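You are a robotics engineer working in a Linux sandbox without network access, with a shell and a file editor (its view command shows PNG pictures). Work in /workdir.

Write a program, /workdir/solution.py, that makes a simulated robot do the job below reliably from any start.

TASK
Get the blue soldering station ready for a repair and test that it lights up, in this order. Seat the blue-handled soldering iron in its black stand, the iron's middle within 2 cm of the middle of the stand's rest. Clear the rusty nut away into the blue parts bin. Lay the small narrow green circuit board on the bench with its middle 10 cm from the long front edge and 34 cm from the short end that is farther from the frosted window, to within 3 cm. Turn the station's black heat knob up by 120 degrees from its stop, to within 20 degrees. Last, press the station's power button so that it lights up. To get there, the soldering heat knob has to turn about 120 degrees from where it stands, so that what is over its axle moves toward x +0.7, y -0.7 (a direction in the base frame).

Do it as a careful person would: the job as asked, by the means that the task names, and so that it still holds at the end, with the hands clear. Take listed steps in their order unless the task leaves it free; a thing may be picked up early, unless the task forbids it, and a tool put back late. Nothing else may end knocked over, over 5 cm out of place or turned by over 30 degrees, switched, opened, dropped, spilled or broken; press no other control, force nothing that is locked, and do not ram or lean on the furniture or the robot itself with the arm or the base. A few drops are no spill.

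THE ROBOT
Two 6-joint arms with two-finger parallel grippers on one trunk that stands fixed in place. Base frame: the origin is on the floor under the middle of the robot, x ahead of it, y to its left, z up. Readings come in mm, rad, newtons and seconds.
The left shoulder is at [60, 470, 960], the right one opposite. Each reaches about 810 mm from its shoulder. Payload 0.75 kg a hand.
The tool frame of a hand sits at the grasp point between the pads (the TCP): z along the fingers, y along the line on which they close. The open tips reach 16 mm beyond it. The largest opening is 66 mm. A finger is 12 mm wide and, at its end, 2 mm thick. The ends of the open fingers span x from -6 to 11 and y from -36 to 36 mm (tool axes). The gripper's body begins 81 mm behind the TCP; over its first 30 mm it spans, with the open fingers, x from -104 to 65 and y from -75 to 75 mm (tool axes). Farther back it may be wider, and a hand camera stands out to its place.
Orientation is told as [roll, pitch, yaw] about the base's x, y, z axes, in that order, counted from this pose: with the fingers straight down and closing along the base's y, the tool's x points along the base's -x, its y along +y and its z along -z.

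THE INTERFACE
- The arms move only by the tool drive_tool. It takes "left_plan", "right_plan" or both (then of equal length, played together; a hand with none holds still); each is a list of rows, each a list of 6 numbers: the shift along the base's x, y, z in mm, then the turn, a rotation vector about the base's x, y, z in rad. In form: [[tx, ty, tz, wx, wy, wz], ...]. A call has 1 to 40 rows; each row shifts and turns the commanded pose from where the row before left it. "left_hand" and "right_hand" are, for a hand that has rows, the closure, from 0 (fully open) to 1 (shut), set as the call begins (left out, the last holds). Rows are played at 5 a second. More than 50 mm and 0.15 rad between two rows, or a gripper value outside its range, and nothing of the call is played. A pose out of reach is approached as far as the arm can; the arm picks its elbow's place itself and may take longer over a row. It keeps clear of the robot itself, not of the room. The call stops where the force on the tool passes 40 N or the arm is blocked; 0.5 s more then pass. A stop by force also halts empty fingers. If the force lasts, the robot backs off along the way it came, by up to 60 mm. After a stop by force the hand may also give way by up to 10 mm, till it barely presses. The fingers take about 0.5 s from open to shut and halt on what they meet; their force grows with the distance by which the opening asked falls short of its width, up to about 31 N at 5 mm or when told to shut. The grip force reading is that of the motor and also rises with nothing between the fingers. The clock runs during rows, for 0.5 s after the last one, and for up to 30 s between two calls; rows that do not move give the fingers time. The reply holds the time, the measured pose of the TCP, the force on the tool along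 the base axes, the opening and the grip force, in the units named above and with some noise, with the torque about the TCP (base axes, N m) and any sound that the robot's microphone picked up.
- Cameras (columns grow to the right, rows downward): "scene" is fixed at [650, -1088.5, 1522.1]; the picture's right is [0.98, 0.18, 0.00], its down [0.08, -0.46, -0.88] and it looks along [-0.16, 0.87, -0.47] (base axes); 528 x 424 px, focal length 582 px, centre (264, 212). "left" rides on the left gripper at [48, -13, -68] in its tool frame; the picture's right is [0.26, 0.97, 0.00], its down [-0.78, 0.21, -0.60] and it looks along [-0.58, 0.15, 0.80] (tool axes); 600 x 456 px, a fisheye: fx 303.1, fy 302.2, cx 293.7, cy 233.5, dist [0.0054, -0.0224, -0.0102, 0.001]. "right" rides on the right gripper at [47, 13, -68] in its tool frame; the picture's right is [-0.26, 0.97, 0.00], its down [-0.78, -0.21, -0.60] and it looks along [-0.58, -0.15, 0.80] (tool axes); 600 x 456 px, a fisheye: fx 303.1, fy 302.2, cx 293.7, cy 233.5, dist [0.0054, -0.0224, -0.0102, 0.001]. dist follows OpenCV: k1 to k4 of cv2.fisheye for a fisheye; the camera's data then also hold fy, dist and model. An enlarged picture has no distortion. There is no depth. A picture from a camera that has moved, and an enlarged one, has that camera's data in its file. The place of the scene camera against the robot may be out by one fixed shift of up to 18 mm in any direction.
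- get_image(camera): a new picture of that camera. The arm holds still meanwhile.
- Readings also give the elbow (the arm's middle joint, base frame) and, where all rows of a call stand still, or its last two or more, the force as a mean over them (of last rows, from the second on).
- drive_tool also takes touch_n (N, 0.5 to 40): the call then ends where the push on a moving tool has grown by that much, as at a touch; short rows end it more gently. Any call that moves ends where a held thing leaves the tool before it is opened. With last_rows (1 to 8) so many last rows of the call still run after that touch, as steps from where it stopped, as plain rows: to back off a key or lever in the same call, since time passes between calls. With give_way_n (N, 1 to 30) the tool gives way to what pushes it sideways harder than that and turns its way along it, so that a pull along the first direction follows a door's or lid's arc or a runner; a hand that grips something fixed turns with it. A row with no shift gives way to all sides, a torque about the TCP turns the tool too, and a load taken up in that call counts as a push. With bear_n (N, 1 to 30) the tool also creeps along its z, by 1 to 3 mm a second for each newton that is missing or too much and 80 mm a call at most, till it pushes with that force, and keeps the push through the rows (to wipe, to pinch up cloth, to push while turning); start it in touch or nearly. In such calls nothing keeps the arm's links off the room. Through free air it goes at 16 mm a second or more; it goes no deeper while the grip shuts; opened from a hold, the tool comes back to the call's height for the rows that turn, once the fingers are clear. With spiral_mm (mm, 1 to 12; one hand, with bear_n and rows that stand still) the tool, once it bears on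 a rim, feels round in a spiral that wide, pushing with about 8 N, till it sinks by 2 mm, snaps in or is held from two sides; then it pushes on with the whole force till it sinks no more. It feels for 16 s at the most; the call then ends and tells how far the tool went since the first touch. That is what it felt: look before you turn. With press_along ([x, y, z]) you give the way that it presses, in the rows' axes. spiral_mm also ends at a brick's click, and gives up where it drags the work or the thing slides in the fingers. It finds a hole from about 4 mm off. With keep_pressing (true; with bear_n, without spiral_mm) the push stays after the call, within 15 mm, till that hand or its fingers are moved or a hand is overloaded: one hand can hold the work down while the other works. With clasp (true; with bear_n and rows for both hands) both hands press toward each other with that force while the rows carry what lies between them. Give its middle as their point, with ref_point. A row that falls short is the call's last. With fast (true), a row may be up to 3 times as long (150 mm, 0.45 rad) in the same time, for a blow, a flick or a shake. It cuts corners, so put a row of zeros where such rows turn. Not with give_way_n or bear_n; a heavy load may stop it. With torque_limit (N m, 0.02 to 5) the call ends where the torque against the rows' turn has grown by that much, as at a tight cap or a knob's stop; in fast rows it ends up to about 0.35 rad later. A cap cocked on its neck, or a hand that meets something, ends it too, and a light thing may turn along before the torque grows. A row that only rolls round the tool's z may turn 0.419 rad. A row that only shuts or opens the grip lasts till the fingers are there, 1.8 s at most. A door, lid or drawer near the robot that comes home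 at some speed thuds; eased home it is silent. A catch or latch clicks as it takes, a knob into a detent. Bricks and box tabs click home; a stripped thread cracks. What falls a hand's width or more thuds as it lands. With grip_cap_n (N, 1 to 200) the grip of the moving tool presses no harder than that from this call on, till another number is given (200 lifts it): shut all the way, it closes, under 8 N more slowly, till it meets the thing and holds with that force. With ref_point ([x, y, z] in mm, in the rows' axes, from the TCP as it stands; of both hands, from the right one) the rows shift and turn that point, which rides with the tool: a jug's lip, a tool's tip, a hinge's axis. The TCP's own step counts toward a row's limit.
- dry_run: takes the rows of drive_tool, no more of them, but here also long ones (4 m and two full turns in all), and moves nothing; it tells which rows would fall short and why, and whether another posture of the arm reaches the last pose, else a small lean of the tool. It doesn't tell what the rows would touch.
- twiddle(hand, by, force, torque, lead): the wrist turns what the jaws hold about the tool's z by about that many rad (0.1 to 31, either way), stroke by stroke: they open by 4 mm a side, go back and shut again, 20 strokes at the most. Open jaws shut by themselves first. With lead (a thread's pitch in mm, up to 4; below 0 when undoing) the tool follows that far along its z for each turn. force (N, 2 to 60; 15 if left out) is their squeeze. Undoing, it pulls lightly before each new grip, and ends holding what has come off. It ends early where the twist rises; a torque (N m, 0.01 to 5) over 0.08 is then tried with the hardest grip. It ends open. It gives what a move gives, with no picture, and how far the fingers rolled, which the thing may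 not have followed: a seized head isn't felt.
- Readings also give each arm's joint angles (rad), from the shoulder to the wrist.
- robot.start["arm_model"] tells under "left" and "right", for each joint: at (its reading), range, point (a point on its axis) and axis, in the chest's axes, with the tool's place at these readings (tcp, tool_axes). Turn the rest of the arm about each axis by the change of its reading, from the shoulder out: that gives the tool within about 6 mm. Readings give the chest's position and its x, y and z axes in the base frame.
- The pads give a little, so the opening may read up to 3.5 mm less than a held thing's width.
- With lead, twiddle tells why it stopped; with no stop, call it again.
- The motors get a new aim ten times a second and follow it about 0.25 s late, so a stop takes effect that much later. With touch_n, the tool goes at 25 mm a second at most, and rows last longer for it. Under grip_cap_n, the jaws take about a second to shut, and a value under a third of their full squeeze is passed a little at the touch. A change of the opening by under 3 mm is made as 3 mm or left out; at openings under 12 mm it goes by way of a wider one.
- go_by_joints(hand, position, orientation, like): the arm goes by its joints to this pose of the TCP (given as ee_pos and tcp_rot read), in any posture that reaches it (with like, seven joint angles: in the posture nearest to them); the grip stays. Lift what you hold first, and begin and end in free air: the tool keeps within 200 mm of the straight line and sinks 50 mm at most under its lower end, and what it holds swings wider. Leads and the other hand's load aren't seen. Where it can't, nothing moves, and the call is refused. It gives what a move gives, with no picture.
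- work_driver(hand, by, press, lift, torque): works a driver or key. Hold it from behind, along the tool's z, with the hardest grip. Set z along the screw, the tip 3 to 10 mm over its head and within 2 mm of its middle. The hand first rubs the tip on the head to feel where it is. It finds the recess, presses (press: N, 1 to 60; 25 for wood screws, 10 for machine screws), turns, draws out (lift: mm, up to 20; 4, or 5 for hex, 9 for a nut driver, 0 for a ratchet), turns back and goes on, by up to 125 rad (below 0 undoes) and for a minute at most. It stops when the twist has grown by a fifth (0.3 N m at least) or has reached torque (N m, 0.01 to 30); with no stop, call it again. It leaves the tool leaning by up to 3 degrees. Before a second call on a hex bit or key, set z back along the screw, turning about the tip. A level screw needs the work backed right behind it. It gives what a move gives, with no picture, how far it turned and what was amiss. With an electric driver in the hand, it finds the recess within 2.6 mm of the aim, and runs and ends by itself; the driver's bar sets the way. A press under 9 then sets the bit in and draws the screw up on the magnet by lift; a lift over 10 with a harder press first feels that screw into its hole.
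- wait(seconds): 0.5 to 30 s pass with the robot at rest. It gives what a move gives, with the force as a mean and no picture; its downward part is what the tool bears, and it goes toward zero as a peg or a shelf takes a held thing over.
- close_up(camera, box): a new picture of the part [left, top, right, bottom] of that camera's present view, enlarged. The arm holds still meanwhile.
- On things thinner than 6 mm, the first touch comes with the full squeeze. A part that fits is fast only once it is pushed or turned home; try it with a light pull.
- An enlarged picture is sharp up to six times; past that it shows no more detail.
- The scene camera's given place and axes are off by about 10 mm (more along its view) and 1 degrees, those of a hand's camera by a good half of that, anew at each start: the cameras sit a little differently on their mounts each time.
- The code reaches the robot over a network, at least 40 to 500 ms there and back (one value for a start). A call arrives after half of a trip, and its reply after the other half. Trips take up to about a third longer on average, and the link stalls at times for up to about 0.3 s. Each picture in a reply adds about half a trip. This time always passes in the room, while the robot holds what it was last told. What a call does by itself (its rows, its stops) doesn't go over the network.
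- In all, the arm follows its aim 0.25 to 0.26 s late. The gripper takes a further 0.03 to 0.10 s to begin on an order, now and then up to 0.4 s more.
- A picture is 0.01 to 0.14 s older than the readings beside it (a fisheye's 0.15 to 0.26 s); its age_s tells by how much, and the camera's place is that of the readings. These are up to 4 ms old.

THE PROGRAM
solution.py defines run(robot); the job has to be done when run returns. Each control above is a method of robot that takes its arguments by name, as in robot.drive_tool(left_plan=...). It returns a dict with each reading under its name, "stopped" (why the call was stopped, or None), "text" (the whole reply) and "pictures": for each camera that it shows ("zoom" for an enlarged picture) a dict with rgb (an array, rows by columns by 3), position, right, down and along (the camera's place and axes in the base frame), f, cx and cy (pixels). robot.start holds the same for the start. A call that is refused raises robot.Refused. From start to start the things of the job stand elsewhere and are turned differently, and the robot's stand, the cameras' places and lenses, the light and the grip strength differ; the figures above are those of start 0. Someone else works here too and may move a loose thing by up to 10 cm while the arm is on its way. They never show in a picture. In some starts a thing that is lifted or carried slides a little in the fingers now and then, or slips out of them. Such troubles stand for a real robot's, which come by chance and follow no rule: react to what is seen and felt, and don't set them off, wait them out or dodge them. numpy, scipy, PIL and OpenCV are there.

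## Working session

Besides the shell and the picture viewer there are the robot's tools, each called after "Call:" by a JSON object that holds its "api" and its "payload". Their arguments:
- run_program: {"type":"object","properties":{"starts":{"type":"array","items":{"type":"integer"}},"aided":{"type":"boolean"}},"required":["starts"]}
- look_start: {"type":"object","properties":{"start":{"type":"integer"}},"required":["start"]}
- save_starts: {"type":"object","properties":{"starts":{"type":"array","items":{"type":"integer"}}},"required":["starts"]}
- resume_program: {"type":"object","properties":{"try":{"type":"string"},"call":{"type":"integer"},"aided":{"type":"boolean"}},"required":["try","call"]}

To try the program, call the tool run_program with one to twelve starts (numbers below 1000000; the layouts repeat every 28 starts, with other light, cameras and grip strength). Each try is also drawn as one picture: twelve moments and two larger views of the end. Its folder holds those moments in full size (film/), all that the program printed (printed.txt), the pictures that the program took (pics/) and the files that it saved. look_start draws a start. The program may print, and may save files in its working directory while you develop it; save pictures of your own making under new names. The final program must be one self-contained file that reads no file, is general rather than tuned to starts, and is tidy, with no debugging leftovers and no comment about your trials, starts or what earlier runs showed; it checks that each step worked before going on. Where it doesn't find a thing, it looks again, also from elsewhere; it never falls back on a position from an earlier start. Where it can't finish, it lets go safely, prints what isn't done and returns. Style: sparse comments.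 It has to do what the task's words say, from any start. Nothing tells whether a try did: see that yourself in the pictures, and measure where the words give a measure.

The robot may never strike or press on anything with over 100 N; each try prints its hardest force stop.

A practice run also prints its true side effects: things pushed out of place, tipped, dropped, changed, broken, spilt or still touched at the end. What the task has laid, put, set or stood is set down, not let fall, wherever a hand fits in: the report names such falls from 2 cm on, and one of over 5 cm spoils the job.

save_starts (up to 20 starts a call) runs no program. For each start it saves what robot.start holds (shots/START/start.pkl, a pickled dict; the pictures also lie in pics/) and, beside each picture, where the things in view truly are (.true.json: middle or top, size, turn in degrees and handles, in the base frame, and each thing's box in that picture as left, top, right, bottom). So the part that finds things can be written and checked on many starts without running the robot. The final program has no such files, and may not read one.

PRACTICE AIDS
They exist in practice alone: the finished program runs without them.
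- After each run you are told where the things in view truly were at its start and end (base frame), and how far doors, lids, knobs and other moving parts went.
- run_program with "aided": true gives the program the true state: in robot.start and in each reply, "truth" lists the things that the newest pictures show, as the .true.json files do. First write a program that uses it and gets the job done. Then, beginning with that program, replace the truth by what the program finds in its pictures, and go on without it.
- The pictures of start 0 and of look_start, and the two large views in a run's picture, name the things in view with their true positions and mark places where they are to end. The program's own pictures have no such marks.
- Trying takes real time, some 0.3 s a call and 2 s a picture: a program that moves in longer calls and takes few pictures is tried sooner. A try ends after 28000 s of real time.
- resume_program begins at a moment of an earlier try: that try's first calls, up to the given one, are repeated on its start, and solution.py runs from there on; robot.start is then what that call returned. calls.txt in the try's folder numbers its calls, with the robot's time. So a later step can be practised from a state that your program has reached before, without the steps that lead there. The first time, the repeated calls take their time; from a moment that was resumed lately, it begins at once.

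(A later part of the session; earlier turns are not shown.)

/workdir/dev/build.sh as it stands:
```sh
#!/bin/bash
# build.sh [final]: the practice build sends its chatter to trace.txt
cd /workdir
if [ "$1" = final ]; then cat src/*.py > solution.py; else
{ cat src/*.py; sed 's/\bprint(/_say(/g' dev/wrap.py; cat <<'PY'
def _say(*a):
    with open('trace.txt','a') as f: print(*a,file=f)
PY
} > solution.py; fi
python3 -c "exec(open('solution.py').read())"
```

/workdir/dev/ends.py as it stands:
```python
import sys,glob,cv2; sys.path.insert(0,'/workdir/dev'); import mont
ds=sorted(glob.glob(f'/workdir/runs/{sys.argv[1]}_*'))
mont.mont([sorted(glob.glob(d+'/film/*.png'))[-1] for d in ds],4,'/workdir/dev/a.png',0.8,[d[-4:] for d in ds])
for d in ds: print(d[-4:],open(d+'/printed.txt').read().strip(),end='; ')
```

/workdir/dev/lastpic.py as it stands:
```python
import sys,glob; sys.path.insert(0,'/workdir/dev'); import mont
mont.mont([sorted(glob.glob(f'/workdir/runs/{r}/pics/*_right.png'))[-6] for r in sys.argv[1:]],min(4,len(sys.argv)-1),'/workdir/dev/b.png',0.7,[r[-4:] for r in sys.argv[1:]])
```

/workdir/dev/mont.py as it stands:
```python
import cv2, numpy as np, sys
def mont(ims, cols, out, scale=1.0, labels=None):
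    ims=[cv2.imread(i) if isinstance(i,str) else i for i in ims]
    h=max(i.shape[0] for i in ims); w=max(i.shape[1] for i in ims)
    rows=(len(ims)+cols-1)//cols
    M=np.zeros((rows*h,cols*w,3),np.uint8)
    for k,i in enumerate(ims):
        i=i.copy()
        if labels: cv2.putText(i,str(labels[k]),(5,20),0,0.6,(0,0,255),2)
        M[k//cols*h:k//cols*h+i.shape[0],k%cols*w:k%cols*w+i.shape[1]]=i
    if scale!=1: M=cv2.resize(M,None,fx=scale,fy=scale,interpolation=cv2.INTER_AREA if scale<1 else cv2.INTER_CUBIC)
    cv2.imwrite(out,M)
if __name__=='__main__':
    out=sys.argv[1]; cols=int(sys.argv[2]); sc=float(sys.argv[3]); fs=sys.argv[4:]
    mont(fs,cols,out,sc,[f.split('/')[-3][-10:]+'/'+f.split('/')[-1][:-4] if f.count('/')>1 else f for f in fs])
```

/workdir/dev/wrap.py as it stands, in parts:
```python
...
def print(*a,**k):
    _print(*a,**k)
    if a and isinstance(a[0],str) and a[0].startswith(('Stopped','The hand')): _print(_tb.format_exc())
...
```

Call:
{"api": "run_program", "payload": {"starts": [1169,1168,1222,1143,1166,1183,1184,1185,1186,1187,1188,1189], "aided": true}}

```text
start 1169: the program ran to its end; ended at 763 s after 281 calls; force stops 4, the hardest at 40 N; side effects: none; picture: runs/053_start1169/film.png
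truly, at the start (base frame, mm): soldering iron middle [693.0, -233.0, 911.0], turned -45.0 degrees; iron stand top [480.0, -96.0, 931.0], turned 112.0 degrees; rusty nut middle [379.0, -4.0, 906.0], turned 140.0 degrees; salvage bin middle [566.0, 113.0, 962.0], turned 135.0 degrees; green circuit board middle [326.0, -97.0, 903.0], turned 45.0 degrees; test bench top top [983.0, -389.0, 900.0], turned -45.0 degrees; soldering heat knob middle [635.0, -108.0, 926.0], turned to 0.0 degrees (shut 0.0, open 240.0); soldering station power button middle [597.0, -62.0, 926.0], slid to -0.0 (shut 0.0, open 2.0); soldering iron stand middle [453.0, -107.0, 924.0], turned 112.0 degrees; soldering iron lead middle [506.0, -94.0, 911.0]
truly, at the end (base frame, mm): soldering iron middle [474.0, -120.0, 937.0], turned 1.0 degrees; iron stand top [462.0, -123.0, 931.0], turned 93.0 degrees; rusty nut middle [599.0, 79.0, 910.0], turned 157.0 degrees; salvage bin middle [566.0, 113.0, 963.0], turned 135.0 degrees; green circuit board middle [539.0, -257.0, 903.0], turned 60.0 degrees; soldering heat knob middle [633.0, -109.0, 926.0], turned to 117.5 degrees (shut 0.0, open 240.0); soldering iron stand middle [432.0, -124.0, 924.0], turned 93.0 degrees; soldering iron lead middle [442.0, -97.0, 923.0]
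truly, parts that move: soldering heat knob turns from 0 (shut) to 240 (open) degrees: 0 at the start, 0 to 117.5 on the way, 117.5 at the end; soldering station power button slides from 0 (shut) to 2 (open) mm: -0 at the start, -0 to 1.5 on the way, -0 at the end; left test bench drawer slides from 0 (shut) to 415 (open) mm: 0 at the start, 0 to 0 on the way, 0 at the end

start 1168: the program ran to its end; ended at 509 s after 217 calls; force stops 0; side effects: none; picture: runs/053_start1168/film.png
truly, at the start (base frame, mm): soldering iron middle [509.0, -286.0, 911.0], turned -45.0 degrees; iron stand top [452.0, -35.0, 931.0], turned 135.0 degrees; rusty nut middle [429.0, 44.0, 906.0], turned -124.0 degrees; salvage bin middle [566.0, 113.0, 962.0], turned 135.0 degrees; green circuit board middle [285.0, -60.0, 903.0], turned 45.0 degrees; soldering heat knob middle [635.0, -109.0, 926.0], turned to 0.0 degrees (shut 0.0, open 240.0); soldering station power button middle [597.0, -62.0, 926.0], slid to -0.0 (shut 0.0, open 2.0); soldering iron lead middle [473.0, -146.0, 908.0]; soldering iron stand middle [431.0, -57.0, 924.0], turned 135.0 degrees
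truly, at the end (base frame, mm): soldering iron middle [460.0, -70.0, 938.0], turned -150.0 degrees; iron stand top [466.0, -65.0, 931.0], turned 117.0 degrees; rusty nut middle [610.0, 85.0, 910.0], turned -28.0 degrees; salvage bin middle [565.0, 114.0, 963.0], turned 135.0 degrees; green circuit board middle [536.0, -256.0, 903.0], turned 14.0 degrees; soldering heat knob middle [637.0, -108.0, 926.0], turned to 123.4 degrees (shut 0.0, open 240.0); soldering station power button middle [599.0, -62.0, 926.0], slid to -0.0 (shut 0.0, open 2.0); soldering iron stand middle [439.0, -79.0, 924.0], turned 117.0 degrees; soldering iron lead middle [505.0, -60.0, 946.0]
truly, parts that move: soldering heat knob turns from 0 (shut) to 240 (open) degrees: 0 at the start, 0 to 123.4 on the way, 123.4 at the end; soldering station power button slides from 0 (shut) to 2 (open) mm: -0 at the start, -0 to 0.8 on the way, -0 at the end; left test bench drawer slides from 0 (shut) to 415 (open) mm: 0 at the start, 0 to 0 on the way, 0 at the end

start 1222: the program ran to its end; ended at 615 s after 257 calls; force stops 2, the hardest at 40 N; side effects: none; picture: runs/053_start1222/film.png
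truly, at the start (base frame, mm): soldering iron middle [642.0, -229.0, 911.0], turned -45.0 degrees; iron stand top [459.0, -15.0, 931.0], turned -42.0 degrees; rusty nut middle [434.0, 105.0, 906.0], turned -65.0 degrees; salvage bin middle [636.0, 184.0, 962.0], turned 135.0 degrees; green circuit board middle [348.0, 4.0, 903.0], turned 45.0 degrees; test bench top top [1054.0, -318.0, 900.0], turned -45.0 degrees; soldering heat knob middle [706.0, -38.0, 926.0], turned to 0.0 degrees (shut 0.0, open 240.0); soldering station power button middle [668.0, 9.0, 926.0], slid to -0.0 (shut 0.0, open 2.0); soldering iron stand middle [479.0, 8.0, 924.0], turned -42.0 degrees; soldering iron lead middle [567.0, -83.0, 908.0]
truly, at the end (base frame, mm): soldering iron middle [451.0, -23.0, 937.0], turned -132.0 degrees; iron stand top [459.0, -15.0, 931.0], turned -42.0 degrees; rusty nut middle [668.0, 153.0, 910.0], turned -23.0 degrees; salvage bin middle [636.0, 184.0, 963.0], turned 135.0 degrees; green circuit board middle [602.0, -196.0, 903.0], turned 30.0 degrees; soldering heat knob middle [699.0, -41.0, 926.0], turned to 111.7 degrees (shut 0.0, open 240.0); soldering station power button middle [662.0, 6.0, 926.0], slid to -0.0 (shut 0.0, open 2.0)
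truly, parts that move: soldering heat knob turns from 0 (shut) to 240 (open) degrees: 0 at the start, 0 to 111.7 on the way, 111.7 at the end; soldering station power button slides from 0 (shut) to 2 (open) mm: -0 at the start, -0 to 0.8 on the way, -0 at the end; left test bench drawer slides from 0 (shut) to 415 (open) mm: 0 at the start, 0 to 0 on the way, 0 at the end

start 1143: the program ran to its end; ended at 588 s after 254 calls; force stops 0; side effects: none; picture: runs/053_start1143/film.png
truly, at the start (base frame, mm): soldering iron middle [524.0, -340.0, 911.0], turned -45.0 degrees; iron stand top [378.0, -207.0, 931.0], turned 60.0 degrees; rusty nut middle [374.0, -80.0, 906.0], turned -136.0 degrees; salvage bin middle [495.0, 102.0, 962.0], turned 136.0 degrees; green circuit board middle [418.0, -86.0, 903.0], turned 45.0 degrees; soldering heat knob middle [600.0, -144.0, 926.0], turned to 0.0 degrees (shut 0.0, open 240.0); soldering station power button middle [562.0, -98.0, 926.0], slid to -0.0 (shut 0.0, open 2.0); soldering iron stand middle [352.0, -192.0, 924.0], turned 60.0 degrees; soldering iron lead middle [461.0, -139.0, 907.0]
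truly, at the end (base frame, mm): soldering iron middle [391.0, -211.0, 938.0], turned -28.0 degrees; iron stand top [380.0, -206.0, 931.0], turned 60.0 degrees; rusty nut middle [529.0, 76.0, 910.0], turned -134.0 degrees; salvage bin middle [495.0, 102.0, 963.0], turned 136.0 degrees; green circuit board middle [501.0, -294.0, 903.0], turned 76.0 degrees; soldering heat knob middle [597.0, -144.0, 926.0], turned to 116.3 degrees (shut 0.0, open 240.0); soldering station power button middle [559.0, -98.0, 926.0], slid to -0.0 (shut 0.0, open 2.0); soldering iron stand middle [354.0, -191.0, 924.0], turned 60.0 degrees; soldering iron lead middle [387.0, -97.0, 909.0]
truly, parts that move: soldering heat knob turns from 0 (shut) to 240 (open) degrees: 0 at the start, 0 to 116.3 on the way, 116.3 at the end; soldering station power button slides from 0 (shut) to 2 (open) mm: -0 at the start, -0 to 0.9 on the way, -0 at the end; left test bench drawer slides from 0 (shut) to 415 (open) mm: 0 at the start, 0 to 0 on the way, 0 at the end

start 1166: the program ran to its end; ended at 644 s after 290 calls; force stops 0; side effects: none; picture: runs/053_start1166/film.png
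truly, at the start (base frame, mm): soldering iron middle [642.0, -229.0, 911.0], turned -45.0 degrees; iron stand top [459.0, -15.0, 931.0], turned -42.0 degrees; rusty nut middle [434.0, 105.0, 906.0], turned -65.0 degrees; salvage bin middle [636.0, 184.0, 962.0], turned 135.0 degrees; green circuit board middle [348.0, 4.0, 903.0], turned 45.0 degrees; soldering heat knob middle [706.0, -38.0, 926.0], turned to 0.0 degrees (shut 0.0, open 240.0); soldering station power button middle [668.0, 9.0, 926.0], slid to -0.0 (shut 0.0, open 2.0)
truly, at the end (base frame, mm): soldering iron middle [451.0, -23.0, 940.0], turned -131.0 degrees; iron stand top [455.0, -18.0, 931.0], turned -42.0 degrees; rusty nut middle [675.0, 153.0, 910.0], turned -19.0 degrees; salvage bin middle [636.0, 184.0, 963.0], turned 135.0 degrees; green circuit board middle [610.0, -185.0, 903.0], turned 30.0 degrees; soldering heat knob middle [701.0, -61.0, 926.0], turned to 112.3 degrees (shut 0.0, open 240.0); soldering station power button middle [655.0, -22.0, 926.0], slid to -0.0 (shut 0.0, open 2.0)
truly, parts that move: soldering heat knob turns from 0 (shut) to 240 (open) degrees: 0 at the start, 0 to 112.3 on the way, 112.3 at the end; soldering station power button slides from 0 (shut) to 2 (open) mm: -0 at the start, -0 to 0.6 on the way, -0 at the end; left test bench drawer slides from 0 (shut) to 415 (open) mm: 0 at the start, 0 to 0 on the way, 0 at the end

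start 1183: the program ran to its end; ended at 601 s after 223 calls; force stops 0; side effects: none; picture: runs/053_start1183/film.png
truly, at the start (base frame, mm): soldering iron middle [490.0, -297.0, 911.0], turned -45.0 degrees; iron stand top [321.0, -200.0, 931.0], turned 54.0 degrees; rusty nut middle [364.0, -45.0, 906.0], turned -112.0 degrees; salvage bin middle [530.0, 78.0, 962.0], turned 135.0 degrees; green circuit board middle [282.0, -46.0, 903.0], turned 45.0 degrees; soldering heat knob middle [600.0, -144.0, 926.0], turned to 0.0 degrees (shut 0.0, open 240.0); soldering station power button middle [562.0, -97.0, 926.0], slid to -0.0 (shut 0.0, open 2.0); soldering iron stand middle [297.0, -182.0, 924.0], turned 54.0 degrees; soldering iron lead middle [455.0, -174.0, 909.0]
truly, at the end (base frame, mm): soldering iron middle [332.0, -207.0, 936.0], turned -37.0 degrees; iron stand top [322.0, -199.0, 931.0], turned 54.0 degrees; rusty nut middle [558.0, 48.0, 910.0], turned -135.0 degrees; salvage bin middle [530.0, 78.0, 963.0], turned 135.0 degrees; green circuit board middle [503.0, -293.0, 903.0], turned 60.0 degrees; soldering heat knob middle [599.0, -144.0, 926.0], turned to 116.0 degrees (shut 0.0, open 240.0); soldering station power button middle [560.0, -97.0, 926.0], slid to -0.0 (shut 0.0, open 2.0); soldering iron stand middle [298.0, -182.0, 924.0], turned 54.0 degrees; soldering iron lead middle [366.0, -133.0, 933.0]
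truly, parts that move: soldering heat knob turns from 0 (shut) to 240 (open) degrees: 0 at the start, 0 to 116 on the way, 116 at the end; soldering station power button slides from 0 (shut) to 2 (open) mm: -0 at the start, -0 to 0.6 on the way, -0 at the end; left test bench drawer slides from 0 (shut) to 415 (open) mm: 0 at the start, 0 to 0 on the way, 0 at the end

start 1184: the program ran to its end; ended at 625 s after 257 calls; force stops 1, the hardest at 40 N; side effects: none; picture: runs/053_start1184/film.png
truly, at the start (base frame, mm): soldering iron middle [597.0, -289.0, 911.0], turned -45.0 degrees; iron stand top [469.0, -54.0, 931.0], turned 153.0 degrees; rusty nut middle [470.0, 132.0, 906.0], turned -177.0 degrees; salvage bin middle [616.0, 204.0, 962.0], turned 134.0 degrees; green circuit board middle [402.0, 36.0, 903.0], turned 45.0 degrees; soldering heat knob middle [706.0, -38.0, 926.0], turned to 0.0 degrees (shut 0.0, open 240.0); soldering station power button middle [668.0, 9.0, 926.0], slid to -0.0 (shut 0.0, open 2.0)
truly, at the end (base frame, mm): soldering iron middle [464.0, -63.0, 936.0], turned -117.0 degrees; iron stand top [468.0, -57.0, 931.0], turned 153.0 degrees; rusty nut middle [656.0, 170.0, 910.0], turned -85.0 degrees; salvage bin middle [616.0, 204.0, 963.0], turned 134.0 degrees; green circuit board middle [606.0, -192.0, 903.0], turned 30.0 degrees; soldering heat knob middle [699.0, -39.0, 926.0], turned to 119.6 degrees (shut 0.0, open 240.0); soldering station power button middle [662.0, 9.0, 926.0], slid to -0.0 (shut 0.0, open 2.0); soldering iron stand middle [454.0, -83.0, 924.0], turned 153.0 degrees
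truly, parts that move: soldering heat knob turns from 0 (shut) to 240 (open) degrees: 0 at the start, 0 to 119.6 on the way, 119.6 at the end; soldering station power button slides from 0 (shut) to 2 (open) mm: -0 at the start, -0 to 0.7 on the way, -0 at the end; left test bench drawer slides from 0 (shut) to 415 (open) mm: 0 at the start, 0 to 0 on the way, 0 at the end

start 1185: the program ran to its end; ended at 581 s after 243 calls; force stops 0; side effects: none; picture: runs/053_start1185/film.png
truly, at the start (base frame, mm): soldering iron middle [666.0, -244.0, 911.0], turned -45.0 degrees; iron stand top [388.0, -196.0, 931.0], turned -29.0 degrees; rusty nut middle [392.0, -62.0, 906.0], turned 122.0 degrees; salvage bin middle [566.0, 113.0, 962.0], turned 135.0 degrees; green circuit board middle [311.0, -35.0, 903.0], turned 45.0 degrees; soldering heat knob middle [635.0, -109.0, 926.0], turned to 0.0 degrees (shut 0.0, open 240.0); soldering station power button middle [597.0, -62.0, 926.0], slid to -0.0 (shut 0.0, open 2.0); soldering iron stand middle [403.0, -170.0, 924.0], turned -29.0 degrees; soldering iron lead middle [476.0, -95.0, 909.0]
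truly, at the end (base frame, mm): soldering iron middle [383.0, -209.0, 936.0], turned -117.0 degrees; iron stand top [388.0, -197.0, 931.0], turned -29.0 degrees; rusty nut middle [598.0, 89.0, 910.0], turned 158.0 degrees; salvage bin middle [566.0, 113.0, 963.0], turned 135.0 degrees; green circuit board middle [538.0, -257.0, 903.0], turned 60.0 degrees; soldering heat knob middle [636.0, -109.0, 926.0], turned to 119.9 degrees (shut 0.0, open 240.0); soldering station power button middle [597.0, -63.0, 926.0], slid to -0.0 (shut 0.0, open 2.0); soldering iron stand middle [403.0, -171.0, 924.0], turned -29.0 degrees
truly, parts that move: soldering heat knob turns from 0 (shut) to 240 (open) degrees: 0 at the start, 0 to 119.9 on the way, 119.9 at the end; soldering station power button slides from 0 (shut) to 2 (open) mm: -0 at the start, -0 to 1.2 on the way, -0 at the end; left test bench drawer slides from 0 (shut) to 415 (open) mm: 0 at the start, 0 to 0 on the way, 0 at the end

start 1186: the program ran to its end; ended at 563 s after 217 calls; force stops 0; side effects: none; picture: runs/053_start1186/film.png
truly, at the start (base frame, mm): soldering iron middle [622.0, -118.0, 912.0], turned -45.0 degrees; iron stand top [449.0, -104.0, 931.0], turned 122.0 degrees; rusty nut middle [377.0, -2.0, 906.0], turned 33.0 degrees; salvage bin middle [550.0, 146.0, 962.0], turned -51.0 degrees; green circuit board middle [335.0, 7.0, 903.0], turned 45.0 degrees; soldering heat knob middle [635.0, -108.0, 926.0], turned to -0.0 degrees (shut 0.0, open 240.0); soldering station power button middle [597.0, -62.0, 926.0], slid to -0.0 (shut 0.0, open 2.0)
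truly, at the end (base frame, mm): soldering iron middle [441.0, -110.0, 936.0], turned -149.0 degrees; iron stand top [447.0, -106.0, 931.0], turned 121.0 degrees; rusty nut middle [596.0, 121.0, 910.0], turned 26.0 degrees; salvage bin middle [550.0, 146.0, 963.0], turned -51.0 degrees; green circuit board middle [538.0, -258.0, 903.0], turned 15.0 degrees; soldering heat knob middle [635.0, -108.0, 926.0], turned to 118.1 degrees (shut 0.0, open 240.0); soldering station power button middle [597.0, -62.0, 926.0], slid to -0.0 (shut 0.0, open 2.0); soldering iron stand middle [422.0, -121.0, 924.0], turned 121.0 degrees
truly, parts that move: soldering heat knob turns from 0 (shut) to 240 (open) degrees: -0 at the start, -0 to 118.1 on the way, 118.1 at the end; soldering station power button slides from 0 (shut) to 2 (open) mm: -0 at the start, -0 to 0.7 on the way, -0 at the end; left test bench drawer slides from 0 (shut) to 415 (open) mm: 0 at the start, 0 to 0 on the way, 0 at the end

start 1187: the program ran to its end; ended at 670 s after 243 calls; force stops 0; side effects: none; picture: runs/053_start1187/film.png
truly, at the start (base frame, mm): soldering iron middle [589.0, -178.0, 911.0], turned -45.0 degrees; iron stand top [507.0, -32.0, 931.0], turned 132.0 degrees; rusty nut middle [392.0, 37.0, 906.0], turned -133.0 degrees; salvage bin middle [592.0, 175.0, 962.0], turned 136.0 degrees; green circuit board middle [346.0, -73.0, 903.0], turned 45.0 degrees; test bench top top [1018.0, -354.0, 900.0], turned -45.0 degrees; soldering heat knob middle [671.0, -73.0, 926.0], turned to 0.0 degrees (shut 0.0, open 240.0); soldering station power button middle [632.0, -27.0, 926.0], slid to -0.0 (shut 0.0, open 2.0)
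truly, at the end (base frame, mm): soldering iron middle [476.0, -53.0, 940.0], turned -142.0 degrees; iron stand top [482.0, -49.0, 931.0], turned 125.0 degrees; rusty nut middle [628.0, 143.0, 910.0], turned -124.0 degrees; salvage bin middle [592.0, 175.0, 963.0], turned 136.0 degrees; green circuit board middle [572.0, -222.0, 903.0], turned 15.0 degrees; soldering heat knob middle [671.0, -74.0, 926.0], turned to 121.5 degrees (shut 0.0, open 240.0); soldering station power button middle [633.0, -28.0, 926.0], slid to -0.0 (shut 0.0, open 2.0); soldering iron stand middle [458.0, -66.0, 924.0], turned 125.0 degrees
truly, parts that move: soldering heat knob turns from 0 (shut) to 240 (open) degrees: 0 at the start, 0 to 121.5 on the way, 121.5 at the end; soldering station power button slides from 0 (shut) to 2 (open) mm: -0 at the start, -0 to 1.5 on the way, -0 at the end; left test bench drawer slides from 0 (shut) to 415 (open) mm: 0 at the start, 0 to 0 on the way, 0 at the end

start 1188: the program ran to its end; ended at 554 s after 246 calls; force stops 0; side effects: none; picture: runs/053_start1188/film.png
truly, at the start (base frame, mm): soldering iron middle [626.0, -374.0, 911.0], turned -44.0 degrees; iron stand top [529.0, -154.0, 931.0], turned -39.0 degrees; rusty nut middle [422.0, -21.0, 906.0], turned 1.0 degrees; salvage bin middle [607.0, 135.0, 962.0], turned 142.0 degrees; green circuit board middle [361.0, -60.0, 903.0], turned 45.0 degrees; soldering heat knob middle [706.0, -108.0, 926.0], turned to 0.0 degrees (shut 0.0, open 240.0); soldering station power button middle [668.0, -62.0, 926.0], slid to -0.0 (shut 0.0, open 2.0); soldering iron stand middle [548.0, -131.0, 924.0], turned -39.0 degrees; soldering iron lead middle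 [570.0, -152.0, 909.0]
truly, at the end (base frame, mm): soldering iron middle [532.0, -166.0, 948.0], turned -137.0 degrees; iron stand top [536.0, -164.0, 931.0], turned -37.0 degrees; rusty nut middle [635.0, 114.0, 910.0], turned -45.0 degrees; salvage bin middle [606.0, 133.0, 963.0], turned 141.0 degrees; green circuit board middle [607.0, -258.0, 903.0], turned 15.0 degrees; soldering heat knob middle [702.0, -105.0, 926.0], turned to 117.9 degrees (shut 0.0, open 240.0); soldering station power button middle [665.0, -58.0, 926.0], slid to -0.0 (shut 0.0, open 2.0); soldering iron stand middle [554.0, -140.0, 924.0], turned -37.0 degrees
truly, parts that move: soldering heat knob turns from 0 (shut) to 240 (open) degrees: 0 at the start, 0 to 117.9 on the way, 117.9 at the end; soldering station power button slides from 0 (shut) to 2 (open) mm: -0 at the start, -0 to 1 on the way, -0 at the end; left test bench drawer slides from 0 (shut) to 415 (open) mm: 0 at the start, 0 to 0 on the way, 0 at the end

start 1189: the program ran to its end; ended at 596 s after 239 calls; force stops 0; side effects: none; picture: runs/053_start1189/film.png
truly, at the start (base frame, mm): soldering iron middle [585.0, -314.0, 911.0], turned -45.0 degrees; iron stand top [513.0, -73.0, 931.0], turned 11.0 degrees; rusty nut middle [299.0, -26.0, 906.0], turned 44.0 degrees; salvage bin middle [601.0, 148.0, 962.0], turned 135.0 degrees; green circuit board middle [407.0, 16.0, 903.0], turned 45.0 degrees; soldering heat knob middle [671.0, -73.0, 926.0], turned to 0.0 degrees (shut 0.0, open 240.0); soldering station power button middle [632.0, -27.0, 926.0], slid to -0.0 (shut 0.0, open 2.0); soldering iron lead middle [493.0, -115.0, 907.0]; soldering iron stand middle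 [507.0, -43.0, 924.0], turned 11.0 degrees
truly, at the end (base frame, mm): soldering iron middle [516.0, -82.0, 936.0], turned -78.0 degrees; iron stand top [513.0, -72.0, 931.0], turned 11.0 degrees; rusty nut middle [634.0, 117.0, 910.0], turned -36.0 degrees; salvage bin middle [601.0, 148.0, 963.0], turned 135.0 degrees; green circuit board middle [575.0, -222.0, 903.0], turned 45.0 degrees; soldering heat knob middle [669.0, -72.0, 926.0], turned to 117.6 degrees (shut 0.0, open 240.0); soldering station power button middle [631.0, -25.0, 926.0], slid to -0.0 (shut 0.0, open 2.0)
truly, parts that move: soldering heat knob turns from 0 (shut) to 240 (open) degrees: 0 at the start, 0 to 117.6 on the way, 117.6 at the end; soldering station power button slides from 0 (shut) to 2 (open) mm: -0 at the start, -0 to 0.5 on the way, -0 at the end; left test bench drawer slides from 0 (shut) to 415 (open) mm: 0 at the start, 0 to 0 on the way, 0 at the end
```

```bash
cd /workdir && python3 dev/ends.py 053; echo; cat dev/knobmove.py; python3 dev/knobmove.py runs/053_start1166 2>&1 | tail -30; wc -l runs/053_start1166/trace.txt
```

```text
1143 ; 1166 ; 1168 ; 1169 ; 1183 ; 1184 ; 1185 ; 1186 ; 1187 ; 1188 ; 1189 ; 1222 ; 
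import sys,glob,pickle,re,numpy as np
for d in sorted(glob.glob('/workdir/runs/'+sys.argv[1])):
    L=pickle.load(open(d+'/log.pkl','rb')); out=d.split('/')[-1]
    marks=[(int(m[1]),m[2]) for l in open(d+'/trace.txt') if (m:=re.match(r'(\d+) ##### (make_room|seat_iron|bin_nut|lay_board|turn_knob|switch_on)',l))]
    for name in ('soldering heat knob','salvage bin','iron stand'):
        last=None;first=None
        for i,(n,k,o) in enumerate(L):
            for t in o.get('truth') or []:
                if t['name']==name:
                    p=np.array(t.get('centre') or t.get('top'))
                    if last is not None and np.linalg.norm(p-last)>4: out+=f" {name[-5:]}@{i}({[m for j,m in marks if j<=i][-1][:4]}){(p-last)[:2].astype(int).tolist()}"
                    last=p
    print(out)
491 runs/053_start1166/trace.txt
```

View /workdir/dev/a.png

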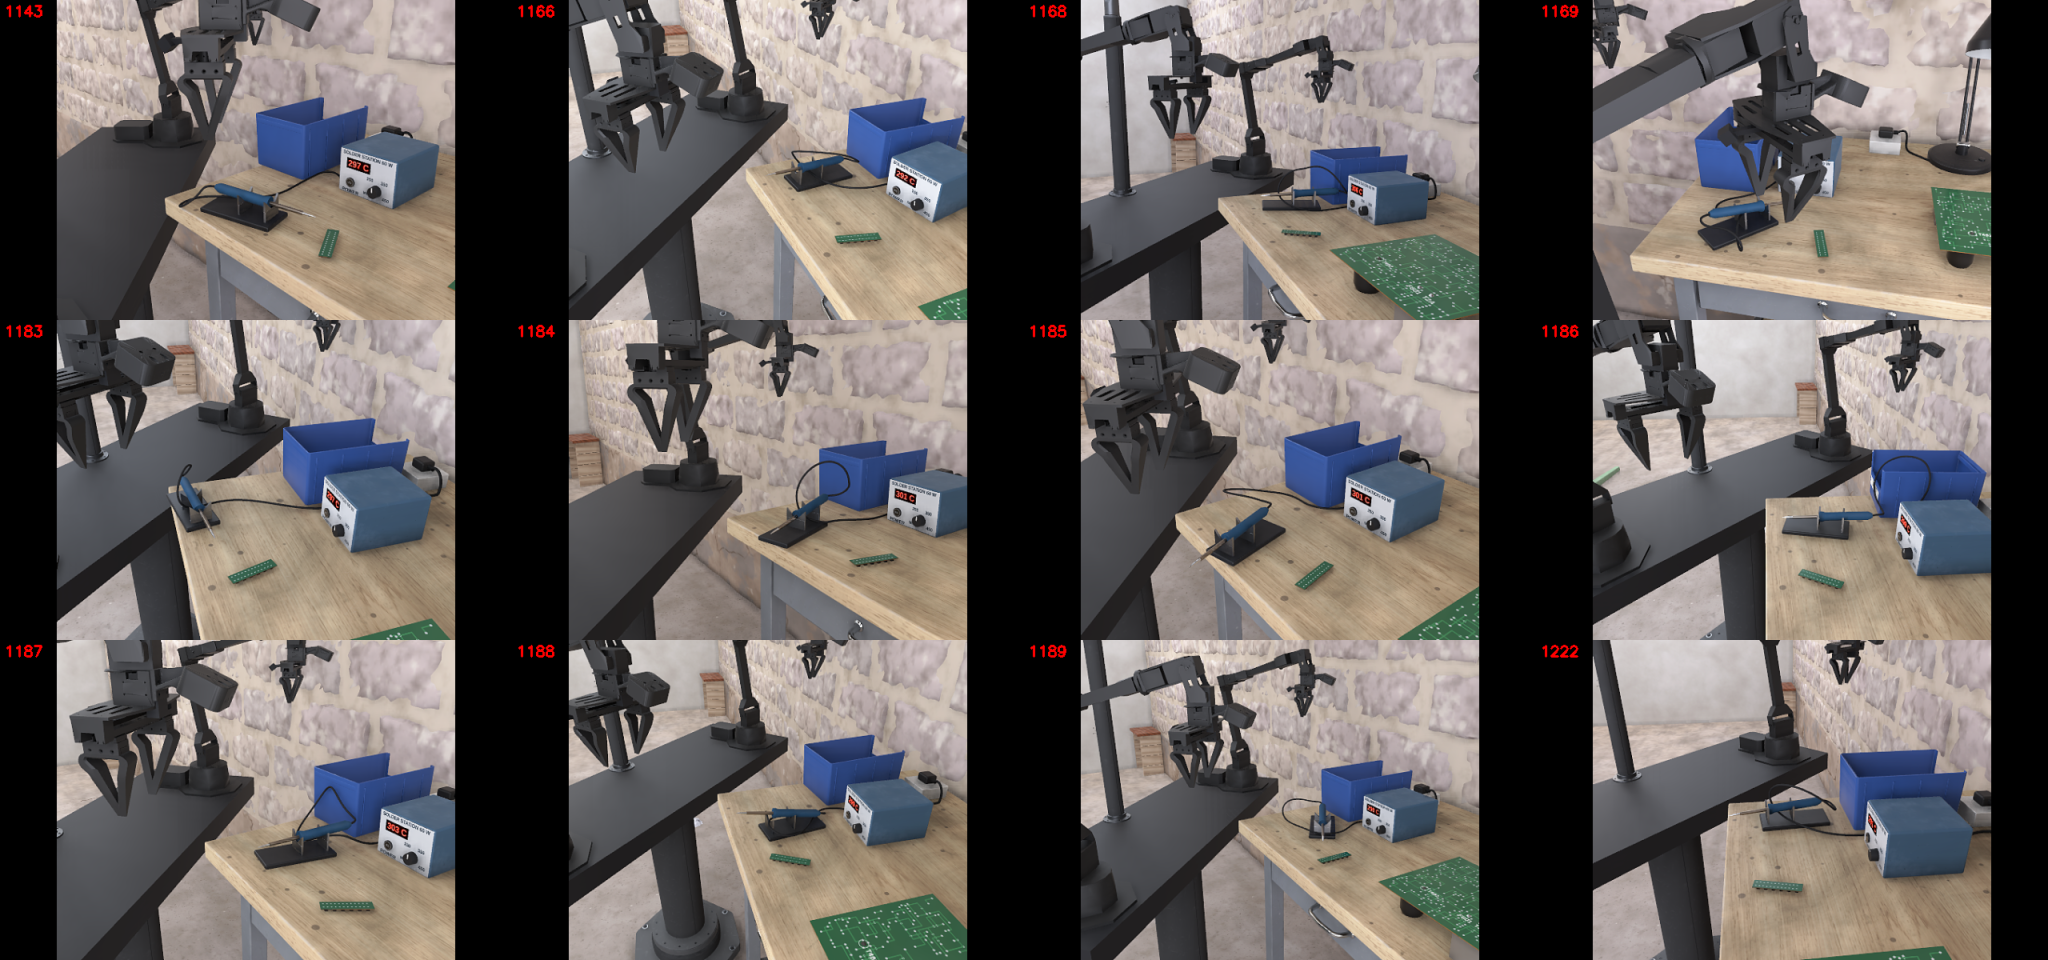

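```bash
cd /workdir && python3 dev/lastpic.py 053_start1169 053_start1166; python3 dev/knobmove.py '053_start1166'; python3 dev/knobmove.py '053_start1222'; grep -n '#####' runs/053_start1166/trace.txt | cut -c1-120 | head -80
```

```text
053_start1166  knob@104(seat)[1, -7]  knob@107(seat)[2, -18] stand@113(seat)[-3, -3]
053_start1222
23:19 ##### make_room
24:19 ##### scan
51:33 ##### move_aside circuit board
66:41 ##### stow
69:42 ##### set_down
77:48 ##### review
78:48 ##### scan
105:61 ##### seat_iron
120:73 ##### hunt stand
136:83 ##### scan
172:103 ##### free_lead
179:106 ##### hunt stand
195:115 ##### scan
222:128 ##### uncover_board
223:128 ##### bin_nut
255:152 ##### review
256:152 ##### scan
283:166 ##### lay_board
304:179 ##### review
305:179 ##### scan
331:192 ##### turn_knob
410:244 ##### review
411:244 ##### scan
437:257 ##### switch_on
463:276 ##### review
464:276 ##### scan
```

View /workdir/dev/b.png

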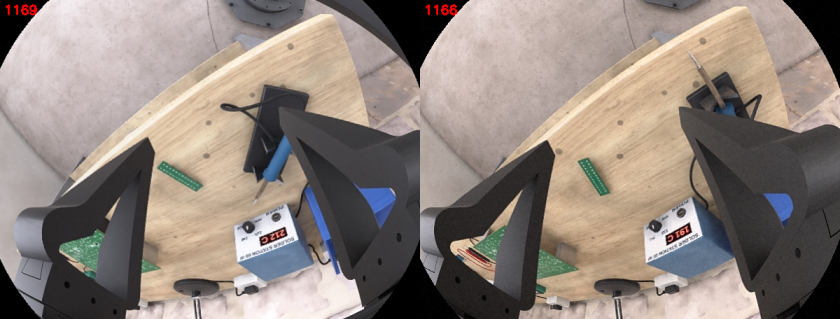

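```bash
cd /workdir && sed -n 136,196p runs/053_start1166/trace.txt | cut -c1-220; cat dev/pics.py
```

```text
83 ##### scan
84   gap 66.0 -> 65.7 0.0
85   move right 17 calls 1 at [ 419. -169. 1102.] err [-2.  -1.7  2. ] F [-1. -0. -8.] gap 65.7 
86 TRUTH ldering iron [460.0, -20.0, 949.0] -122.0 [905.0, 993.0] iron stand [458.0, -15.0, 931.0] -42.0  rusty nut [434.0, 105.0, 906.0] -65.0 [900.0, 912.0] ircuit board [612.0, -283.0, 903.0] 16.0 [900.0, 907.0]
86 locate right True jump [ 1.2  0.4 -0.7] [-0.1 -0.1 -0.1]
87   move right 12 calls 1 at [ 292.  -56. 1097.] err [-1.8 -2.4 -1.6] F [ 5.  8. -0.] gap 65.7 
88 TRUTH ldering iron [460.0, -20.0, 949.0] -122.0 [905.0, 993.0] iron stand [458.0, -15.0, 931.0] -42.0  rusty nut [434.0, 105.0, 906.0] -65.0 [900.0, 912.0] ircuit board [612.0, -283.0, 903.0] 16.0 [900.0, 907.0]
88 locate right True jump [ 0.4 -0.3  0. ] [ 0.1  0.  -0.1]
89   move right 9 calls 1 at [ 385.  -64. 1096.] err [-0.6 -1.8  1. ] F [-7. -8. -2.] gap 65.7 
90 TRUTH ldering iron [460.0, -20.0, 949.0] -122.0 [905.0, 993.0] iron stand [458.0, -15.0, 931.0] -42.0  rusty nut [434.0, 105.0, 906.0] -65.0 [900.0, 912.0] ircuit board [612.0, -283.0, 903.0] 16.0 [900.0, 907.0]
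90 locate right True jump [-0.9  0.1  0.4] [0.  0.  0.1]
91   move right 10 calls 1 at [ 460. -148. 1142.] err [-0.5 -3.3 -1.9] F [ 3.  3. -5.] gap 65.7 
92 TRUTH ldering iron [460.0, -20.0, 949.0] -122.0 [905.0, 993.0] iron stand [458.0, -15.0, 931.0] -42.0  rusty nut [434.0, 105.0, 906.0] -65.0 [900.0, 912.0] ircuit board [612.0, -283.0, 903.0] 16.0 [900.0, 907.0]
92 locate right True jump [-0.8  0.6 -0.2] [-0.2  0.1 -0.1]
93   move right 22 calls 1 at [ 485.  -84. 1094.] err [-1.6  1.6  1.6] F [-13. -12.  -7.] gap 65.7 
94 TRUTH ldering iron [460.0, -20.0, 949.0] -122.0 [905.0, 993.0] iron stand [458.0, -15.0, 931.0] -42.0  rusty nut [434.0, 105.0, 906.0] -65.0 [900.0, 912.0] ircuit board [612.0, -283.0, 903.0] 16.0 [900.0, 907.0]
94 locate right True jump [ 1.  -1.6  0.1] [ 0.2 -0.3  0.1]
95   move right 11 calls 1 at [ 370.   14. 1093.] err [-1.7 -0.7 -0.4] F [14. 22.  8.] gap 65.7 
96 TRUTH ldering iron [460.0, -20.0, 949.0] -122.0 [905.0, 993.0] iron stand [458.0, -15.0, 931.0] -42.0  rusty nut [434.0, 105.0, 906.0] -65.0 [900.0, 912.0] ircuit board [612.0, -283.0, 903.0] 16.0 [900.0, 907.0]
96 locate right True jump [-0.  -0.2  0.3] [0.1 0.1 0. ]
96 find station True [275.5 281.   26. ] yaw 92 q 0.75 seen 1.00 moved [-0.1 -0.   0. ]
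96 find bin True [ 96.7 380.6  62. ] yaw 91 q 0.96 seen 1.00 moved [-0.5 -0.   0. ]
96 find stand True [111.4 117.   31. ] yaw 92 q 0.67 seen 0.53 moved [-1. -0.  0.]
96 find iron True [118.3 112.5  45.3] yaw -76 q 0.76 seen 1.00 moved [6.3 8.3 5.3]
96 find nut True [ 11.  179.5   6. ] yaw 190 q 0.68 seen 1.00 moved [0. 0. 0.]
96 find circuit board True [411.5  34.4   3.5] yaw 60 q 0.84 seen 1.00 moved [0.9 0.6 0. ]
96 iron_offset [-4.8 -6.8 14.3] strayed 1 ('q 0.76', 'dir', array([-9.5, -2. ,  2.6]))
96 iron_way cost 19.4 gap 50 z [-1.6  3.3 -9.3] x [ 1.8 -9.2 -3.6]
97   gap 50 -> 49.8 0.0
98   move right 15 calls 1 at [461. -26. 993.] err [-2.2  0.9  0.7] F [-4. -4.  2.] gap 49.8 
99 TRUTH ldering iron [460.0, -20.0, 949.0] -122.0 [905.0, 993.0] iron stand [458.0, -15.0, 931.0] -42.0  rusty nut [434.0, 105.0, 906.0] -65.0 [900.0, 912.0] ircuit board [612.0, -283.0, 903.0] 16.0 [900.0, 907.0]
99 locate right True jump [-0.5  0.2 -0.2] [-0.2  0.2  0.1]
99 find iron True [118.6 111.6  45.6] yaw -77 q 0.60 seen 1.00 moved [ 0.3 -0.9  0.3]
101   move right 4 calls 2 at [466. -19. 967.] err [-0.8 -0.6 -0.3] F [-16. -15.  -4.] gap 49.8 
102   move right 4 calls 1 at [467. -13. 952.] err [-1.5 -0.2  2. ] F [-12. -13.  -0.] gap 49.8 
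103   gap 0 -> 16.8 33.0
103 ##### free_lead
104   move right 12 calls 1 at [ 495. -101. 1070.] err [  0.1  -1.  -11.5] F [20. 17.  0.] gap 16.8 
104 seat_way cost 14.6 gap 36 z [-0.9  5.6 -8.3] x [-0.1 -8.3 -5.6]
105   move right 10 calls 1 at [464.  -9. 987.] err [-1.9  0.3 -1.9] F [2. 1. 5.] gap 16.8 
106 TRUTH ldering iron [456.0, -13.0, 983.0] -133.0 [961.0, 1005.0] iron stand [458.0, -15.0, 931.0] -42.0  rusty nut [434.0, 105.0, 906.0] -65.0 [900.0, 912.0] ircuit board [612.0, -283.0, 903.0] 16.0 [900.0, 907.0]
106 locate right True jump [0.2 0.9 0.6] [ 0.1 -0.1  0.1]
106 load iron was [12.4  0.   1.3] now [12.4  0.   1.3] turn [0. 0. 0.] q 0.00 KEPT
106 ##### hunt stand
107   move right 11 calls 1 at [ 480. -128. 1068.] err [ 0.1  2.4 -7.1] F [10.  8. -8.] gap 16.8 
108 TRUTH ldering iron [473.0, -137.0, 1067.0] -128.0 [1010.0, 1123.0] iron stand [458.0, -15.0, 931.0] -42.0  rusty nut [434.0, 105.0, 906.0] -65.0 [900.0, 912.0] ircuit board [612.0, -283.0, 903.0] 16.0 [900.0, 907.0]
108 locate right True jump [ 0.3  0.  -0.7] [-0.2  0.1 -0.3]
108 load iron was [12.4  0.   1.3] now [12.   0.  -0.1] turn [0.  6.3 0. ] q 0.65 
108 find stand True [112.1 116.5  31. ] yaw 94 q 0.76 seen 0.44 moved [ 0.8 -0.5  0. ]
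108 seat_way cost 23.1 gap 36 z [-1.1  6.4 -7.6] x [ 0.1 -7.6 -6.5]
109   move right 12 calls 1 at [462. -10. 986.] err [-3.1  0.1 -3.1] F [16. 18. -1.] gap 16.8 
110 TRUTH ldering iron [454.0, -16.0, 981.0] -131.0 [961.0, 1001.0] iron stand [458.0, -15.0, 931.0] -42.0  rusty nut [434.0, 105.0, 906.0] -65.0 [900.0, 912.0] ircuit board [612.0, -283.0, 903.0] 16.0 [900.0, 907.0]
110 locate right True jump [-0.4 -0.3  1.2] [ 0.1 -0.1  0.2]
110 load iron was [12.   0.  -0.1] now [12.   0.  -0.1] turn [0. 0. 0.] q 0.65 KEPT
111   move right 3 calls 1 at [464. -11. 963.] err [-1.9 -0.8 -1. ] F [0. 1. 4.] gap 16.8 
112   move right 6 calls 1 at [465. -10. 944.] err [ 0.  -0.2  2.4] F [-0. -0.  8.] gap 16.8 
113   move right 6 calls 1 at [459. -18. 944.] err [0.3 0.6 2.3] F [13. 13. -4.] gap 16.8 
114   gap 36 -> 35.6 0.1
115   move right 6 calls 1 at [440. -42. 979.] err [-1.4  0.   0.3] F [13. 14. -2.] gap 35.6 
115 ##### scan
116   gap 66.0 -> 65.7 0.1
import sys,glob,pickle,os; sys.path.insert(0,'/workdir/dev')
import mont
def pics(run):
    L=pickle.load(open(f'/workdir/runs/{run}/log.pkl','rb')); fs=sorted(f for f in glob.glob(f'/workdir/runs/{run}/pics/*.png') if '/000' not in f)
    return dict(zip([i for i,l in enumerate(L) if i and l[2].get('pictures')],fs)),L
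if __name__=='__main__':
    ims=[];lab=[]
    for a in sys.argv[1:]:
        if '_' in a: P,_=pics(a); r=a.split('start')[1]
        else: k=int(a); k=sorted(P)[k] if k<0 else k; ims.append(P[k]); lab.append(f'{r}:{k}')
    mont.mont(ims,min(len(ims),3) if len(ims)<7 else 4,'/workdir/dev/a.png',float(os.environ.get('SC',0.85 if len(ims)<7 else 0.7)),lab)
```

```bash
cd /workdir && SC=1.0 python3 dev/pics.py 053_start1166 90 96 99 106 108 110
```

```text
(no output)
```

View /workdir/dev/a.png

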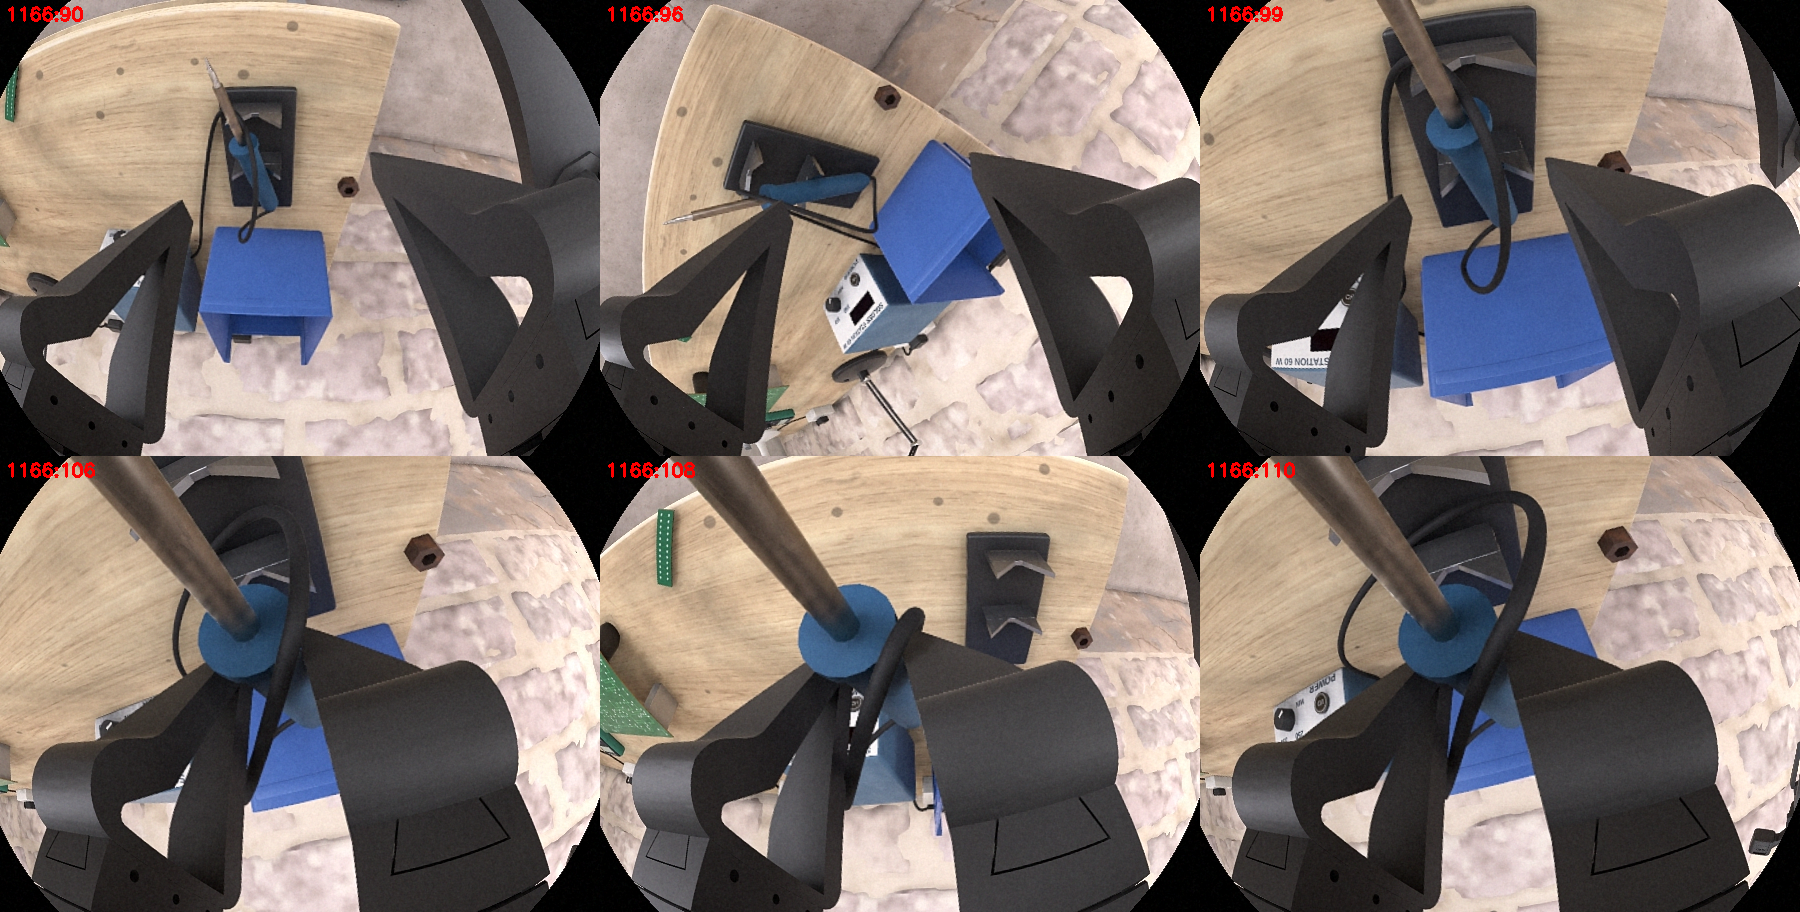

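```bash
cd /workdir && dev/build.sh final && cp solution.py dev/final_054.py && wc solution.py && awk '{ if (length($0)>140) print FILENAME": "FNR": "length($0) }' solution.py; grep -nE "open\(|pickle|truth|imread|np\.load|print\(|_say|TODO" solution.py; python3 - <<'E'
import ast,re,collections
src=open('solution.py').read()
t=ast.parse(src)
names=set()
for n in ast.walk(t):
    if isinstance(n,(ast.FunctionDef,ast.ClassDef)): names.add(n.name)
    if isinstance(n,ast.Name) and isinstance(n.ctx,ast.Store): names.add(n.id)
    if isinstance(n,ast.Attribute) and isinstance(n.ctx,ast.Store): names.add(n.attr)
    if isinstance(n,ast.arg): names.add(n.arg)
    if isinstance(n,(ast.Import,ast.ImportFrom)):
        for a in n.names: names.add(a.asname or a.name)
c=collections.Counter(re.findall(r'\w+',src))
print('used once:',[n for n in names if c[n]<2])
E
grep -n '#' solution.py | cut -c1-170
```

```text
 1858 12279 96395 solution.py
1854:        print(f"Stopped: {trouble}. Not done: {', '.join(name for name, _ in steps)}.")
1858:        print(f"The hand is not clear: {trouble}.")
used once: ['run']
57:# ---------------------------------------------------------------- kinematics
104:# ---------------------------------------------------------------- cameras
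106:# Cross-sections of a finger in the tool frame: z, x from, x to, y from, y to (y counted from the pad).
327:# ---------------------------------------------------------------- finding things
386:# How these two may lie after a fall.
482:        # Scores can be compared only where the cutouts are centred on the things.
570:    # The bench's side and its shelf are of wood too, but where they show, some other view sees the floor.
697:# ---------------------------------------------------------------- arms
775:                # In a stretched arm friction alone can read as too much force, so such a stop earns a few more tries.
783:                # After a stop the command is not known; the way the arm comes to rest tells it.
849:# ---------------------------------------------------------------- the workplace
852:# The height at which a thing is sought in the plan view, and the least quality of a fit that counts.
854:# Places to look from, in rounds: how far before the station, to its left and over the bench, and the hand's turn.
857:# Bench places from which every part of the lead shows at least three times: along, deep, the hand's turn in degrees, height.
1022:        # A seated iron hides half of its stand.
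1059:        # On its edge the board shows so faintly that it takes all of these views.
1213:# ---------------------------------------------------------------- the job
1215:# How the iron sits: its middle from the rest's, and its dip. The handle lies in the rear V, and the shaft in the
1216:# front one or, where the lead weighs it down, the tail on the stand's foot.
1220:# Within this distance of the seated iron's tail, the lead is likely to come down on a thing.
1223:# The pointer's angle from straight up, clockwise, when the knob is at its stop.
1339:        # A board on its edge is set down leaning, so that it comes to lie with its green face up.
1471:                # The slack of the lead will go toward the bench's near end.
1533:        # Pointing away from the station and the way it lies, the iron bends its lead least.
1538:            # Its lead would hang over the controls.
1568:                    # With its flange against the front V, the iron's weight is well ahead of the rear one.
1824:            # The station slides easily, so the push creeps on only till the button clicks.
```

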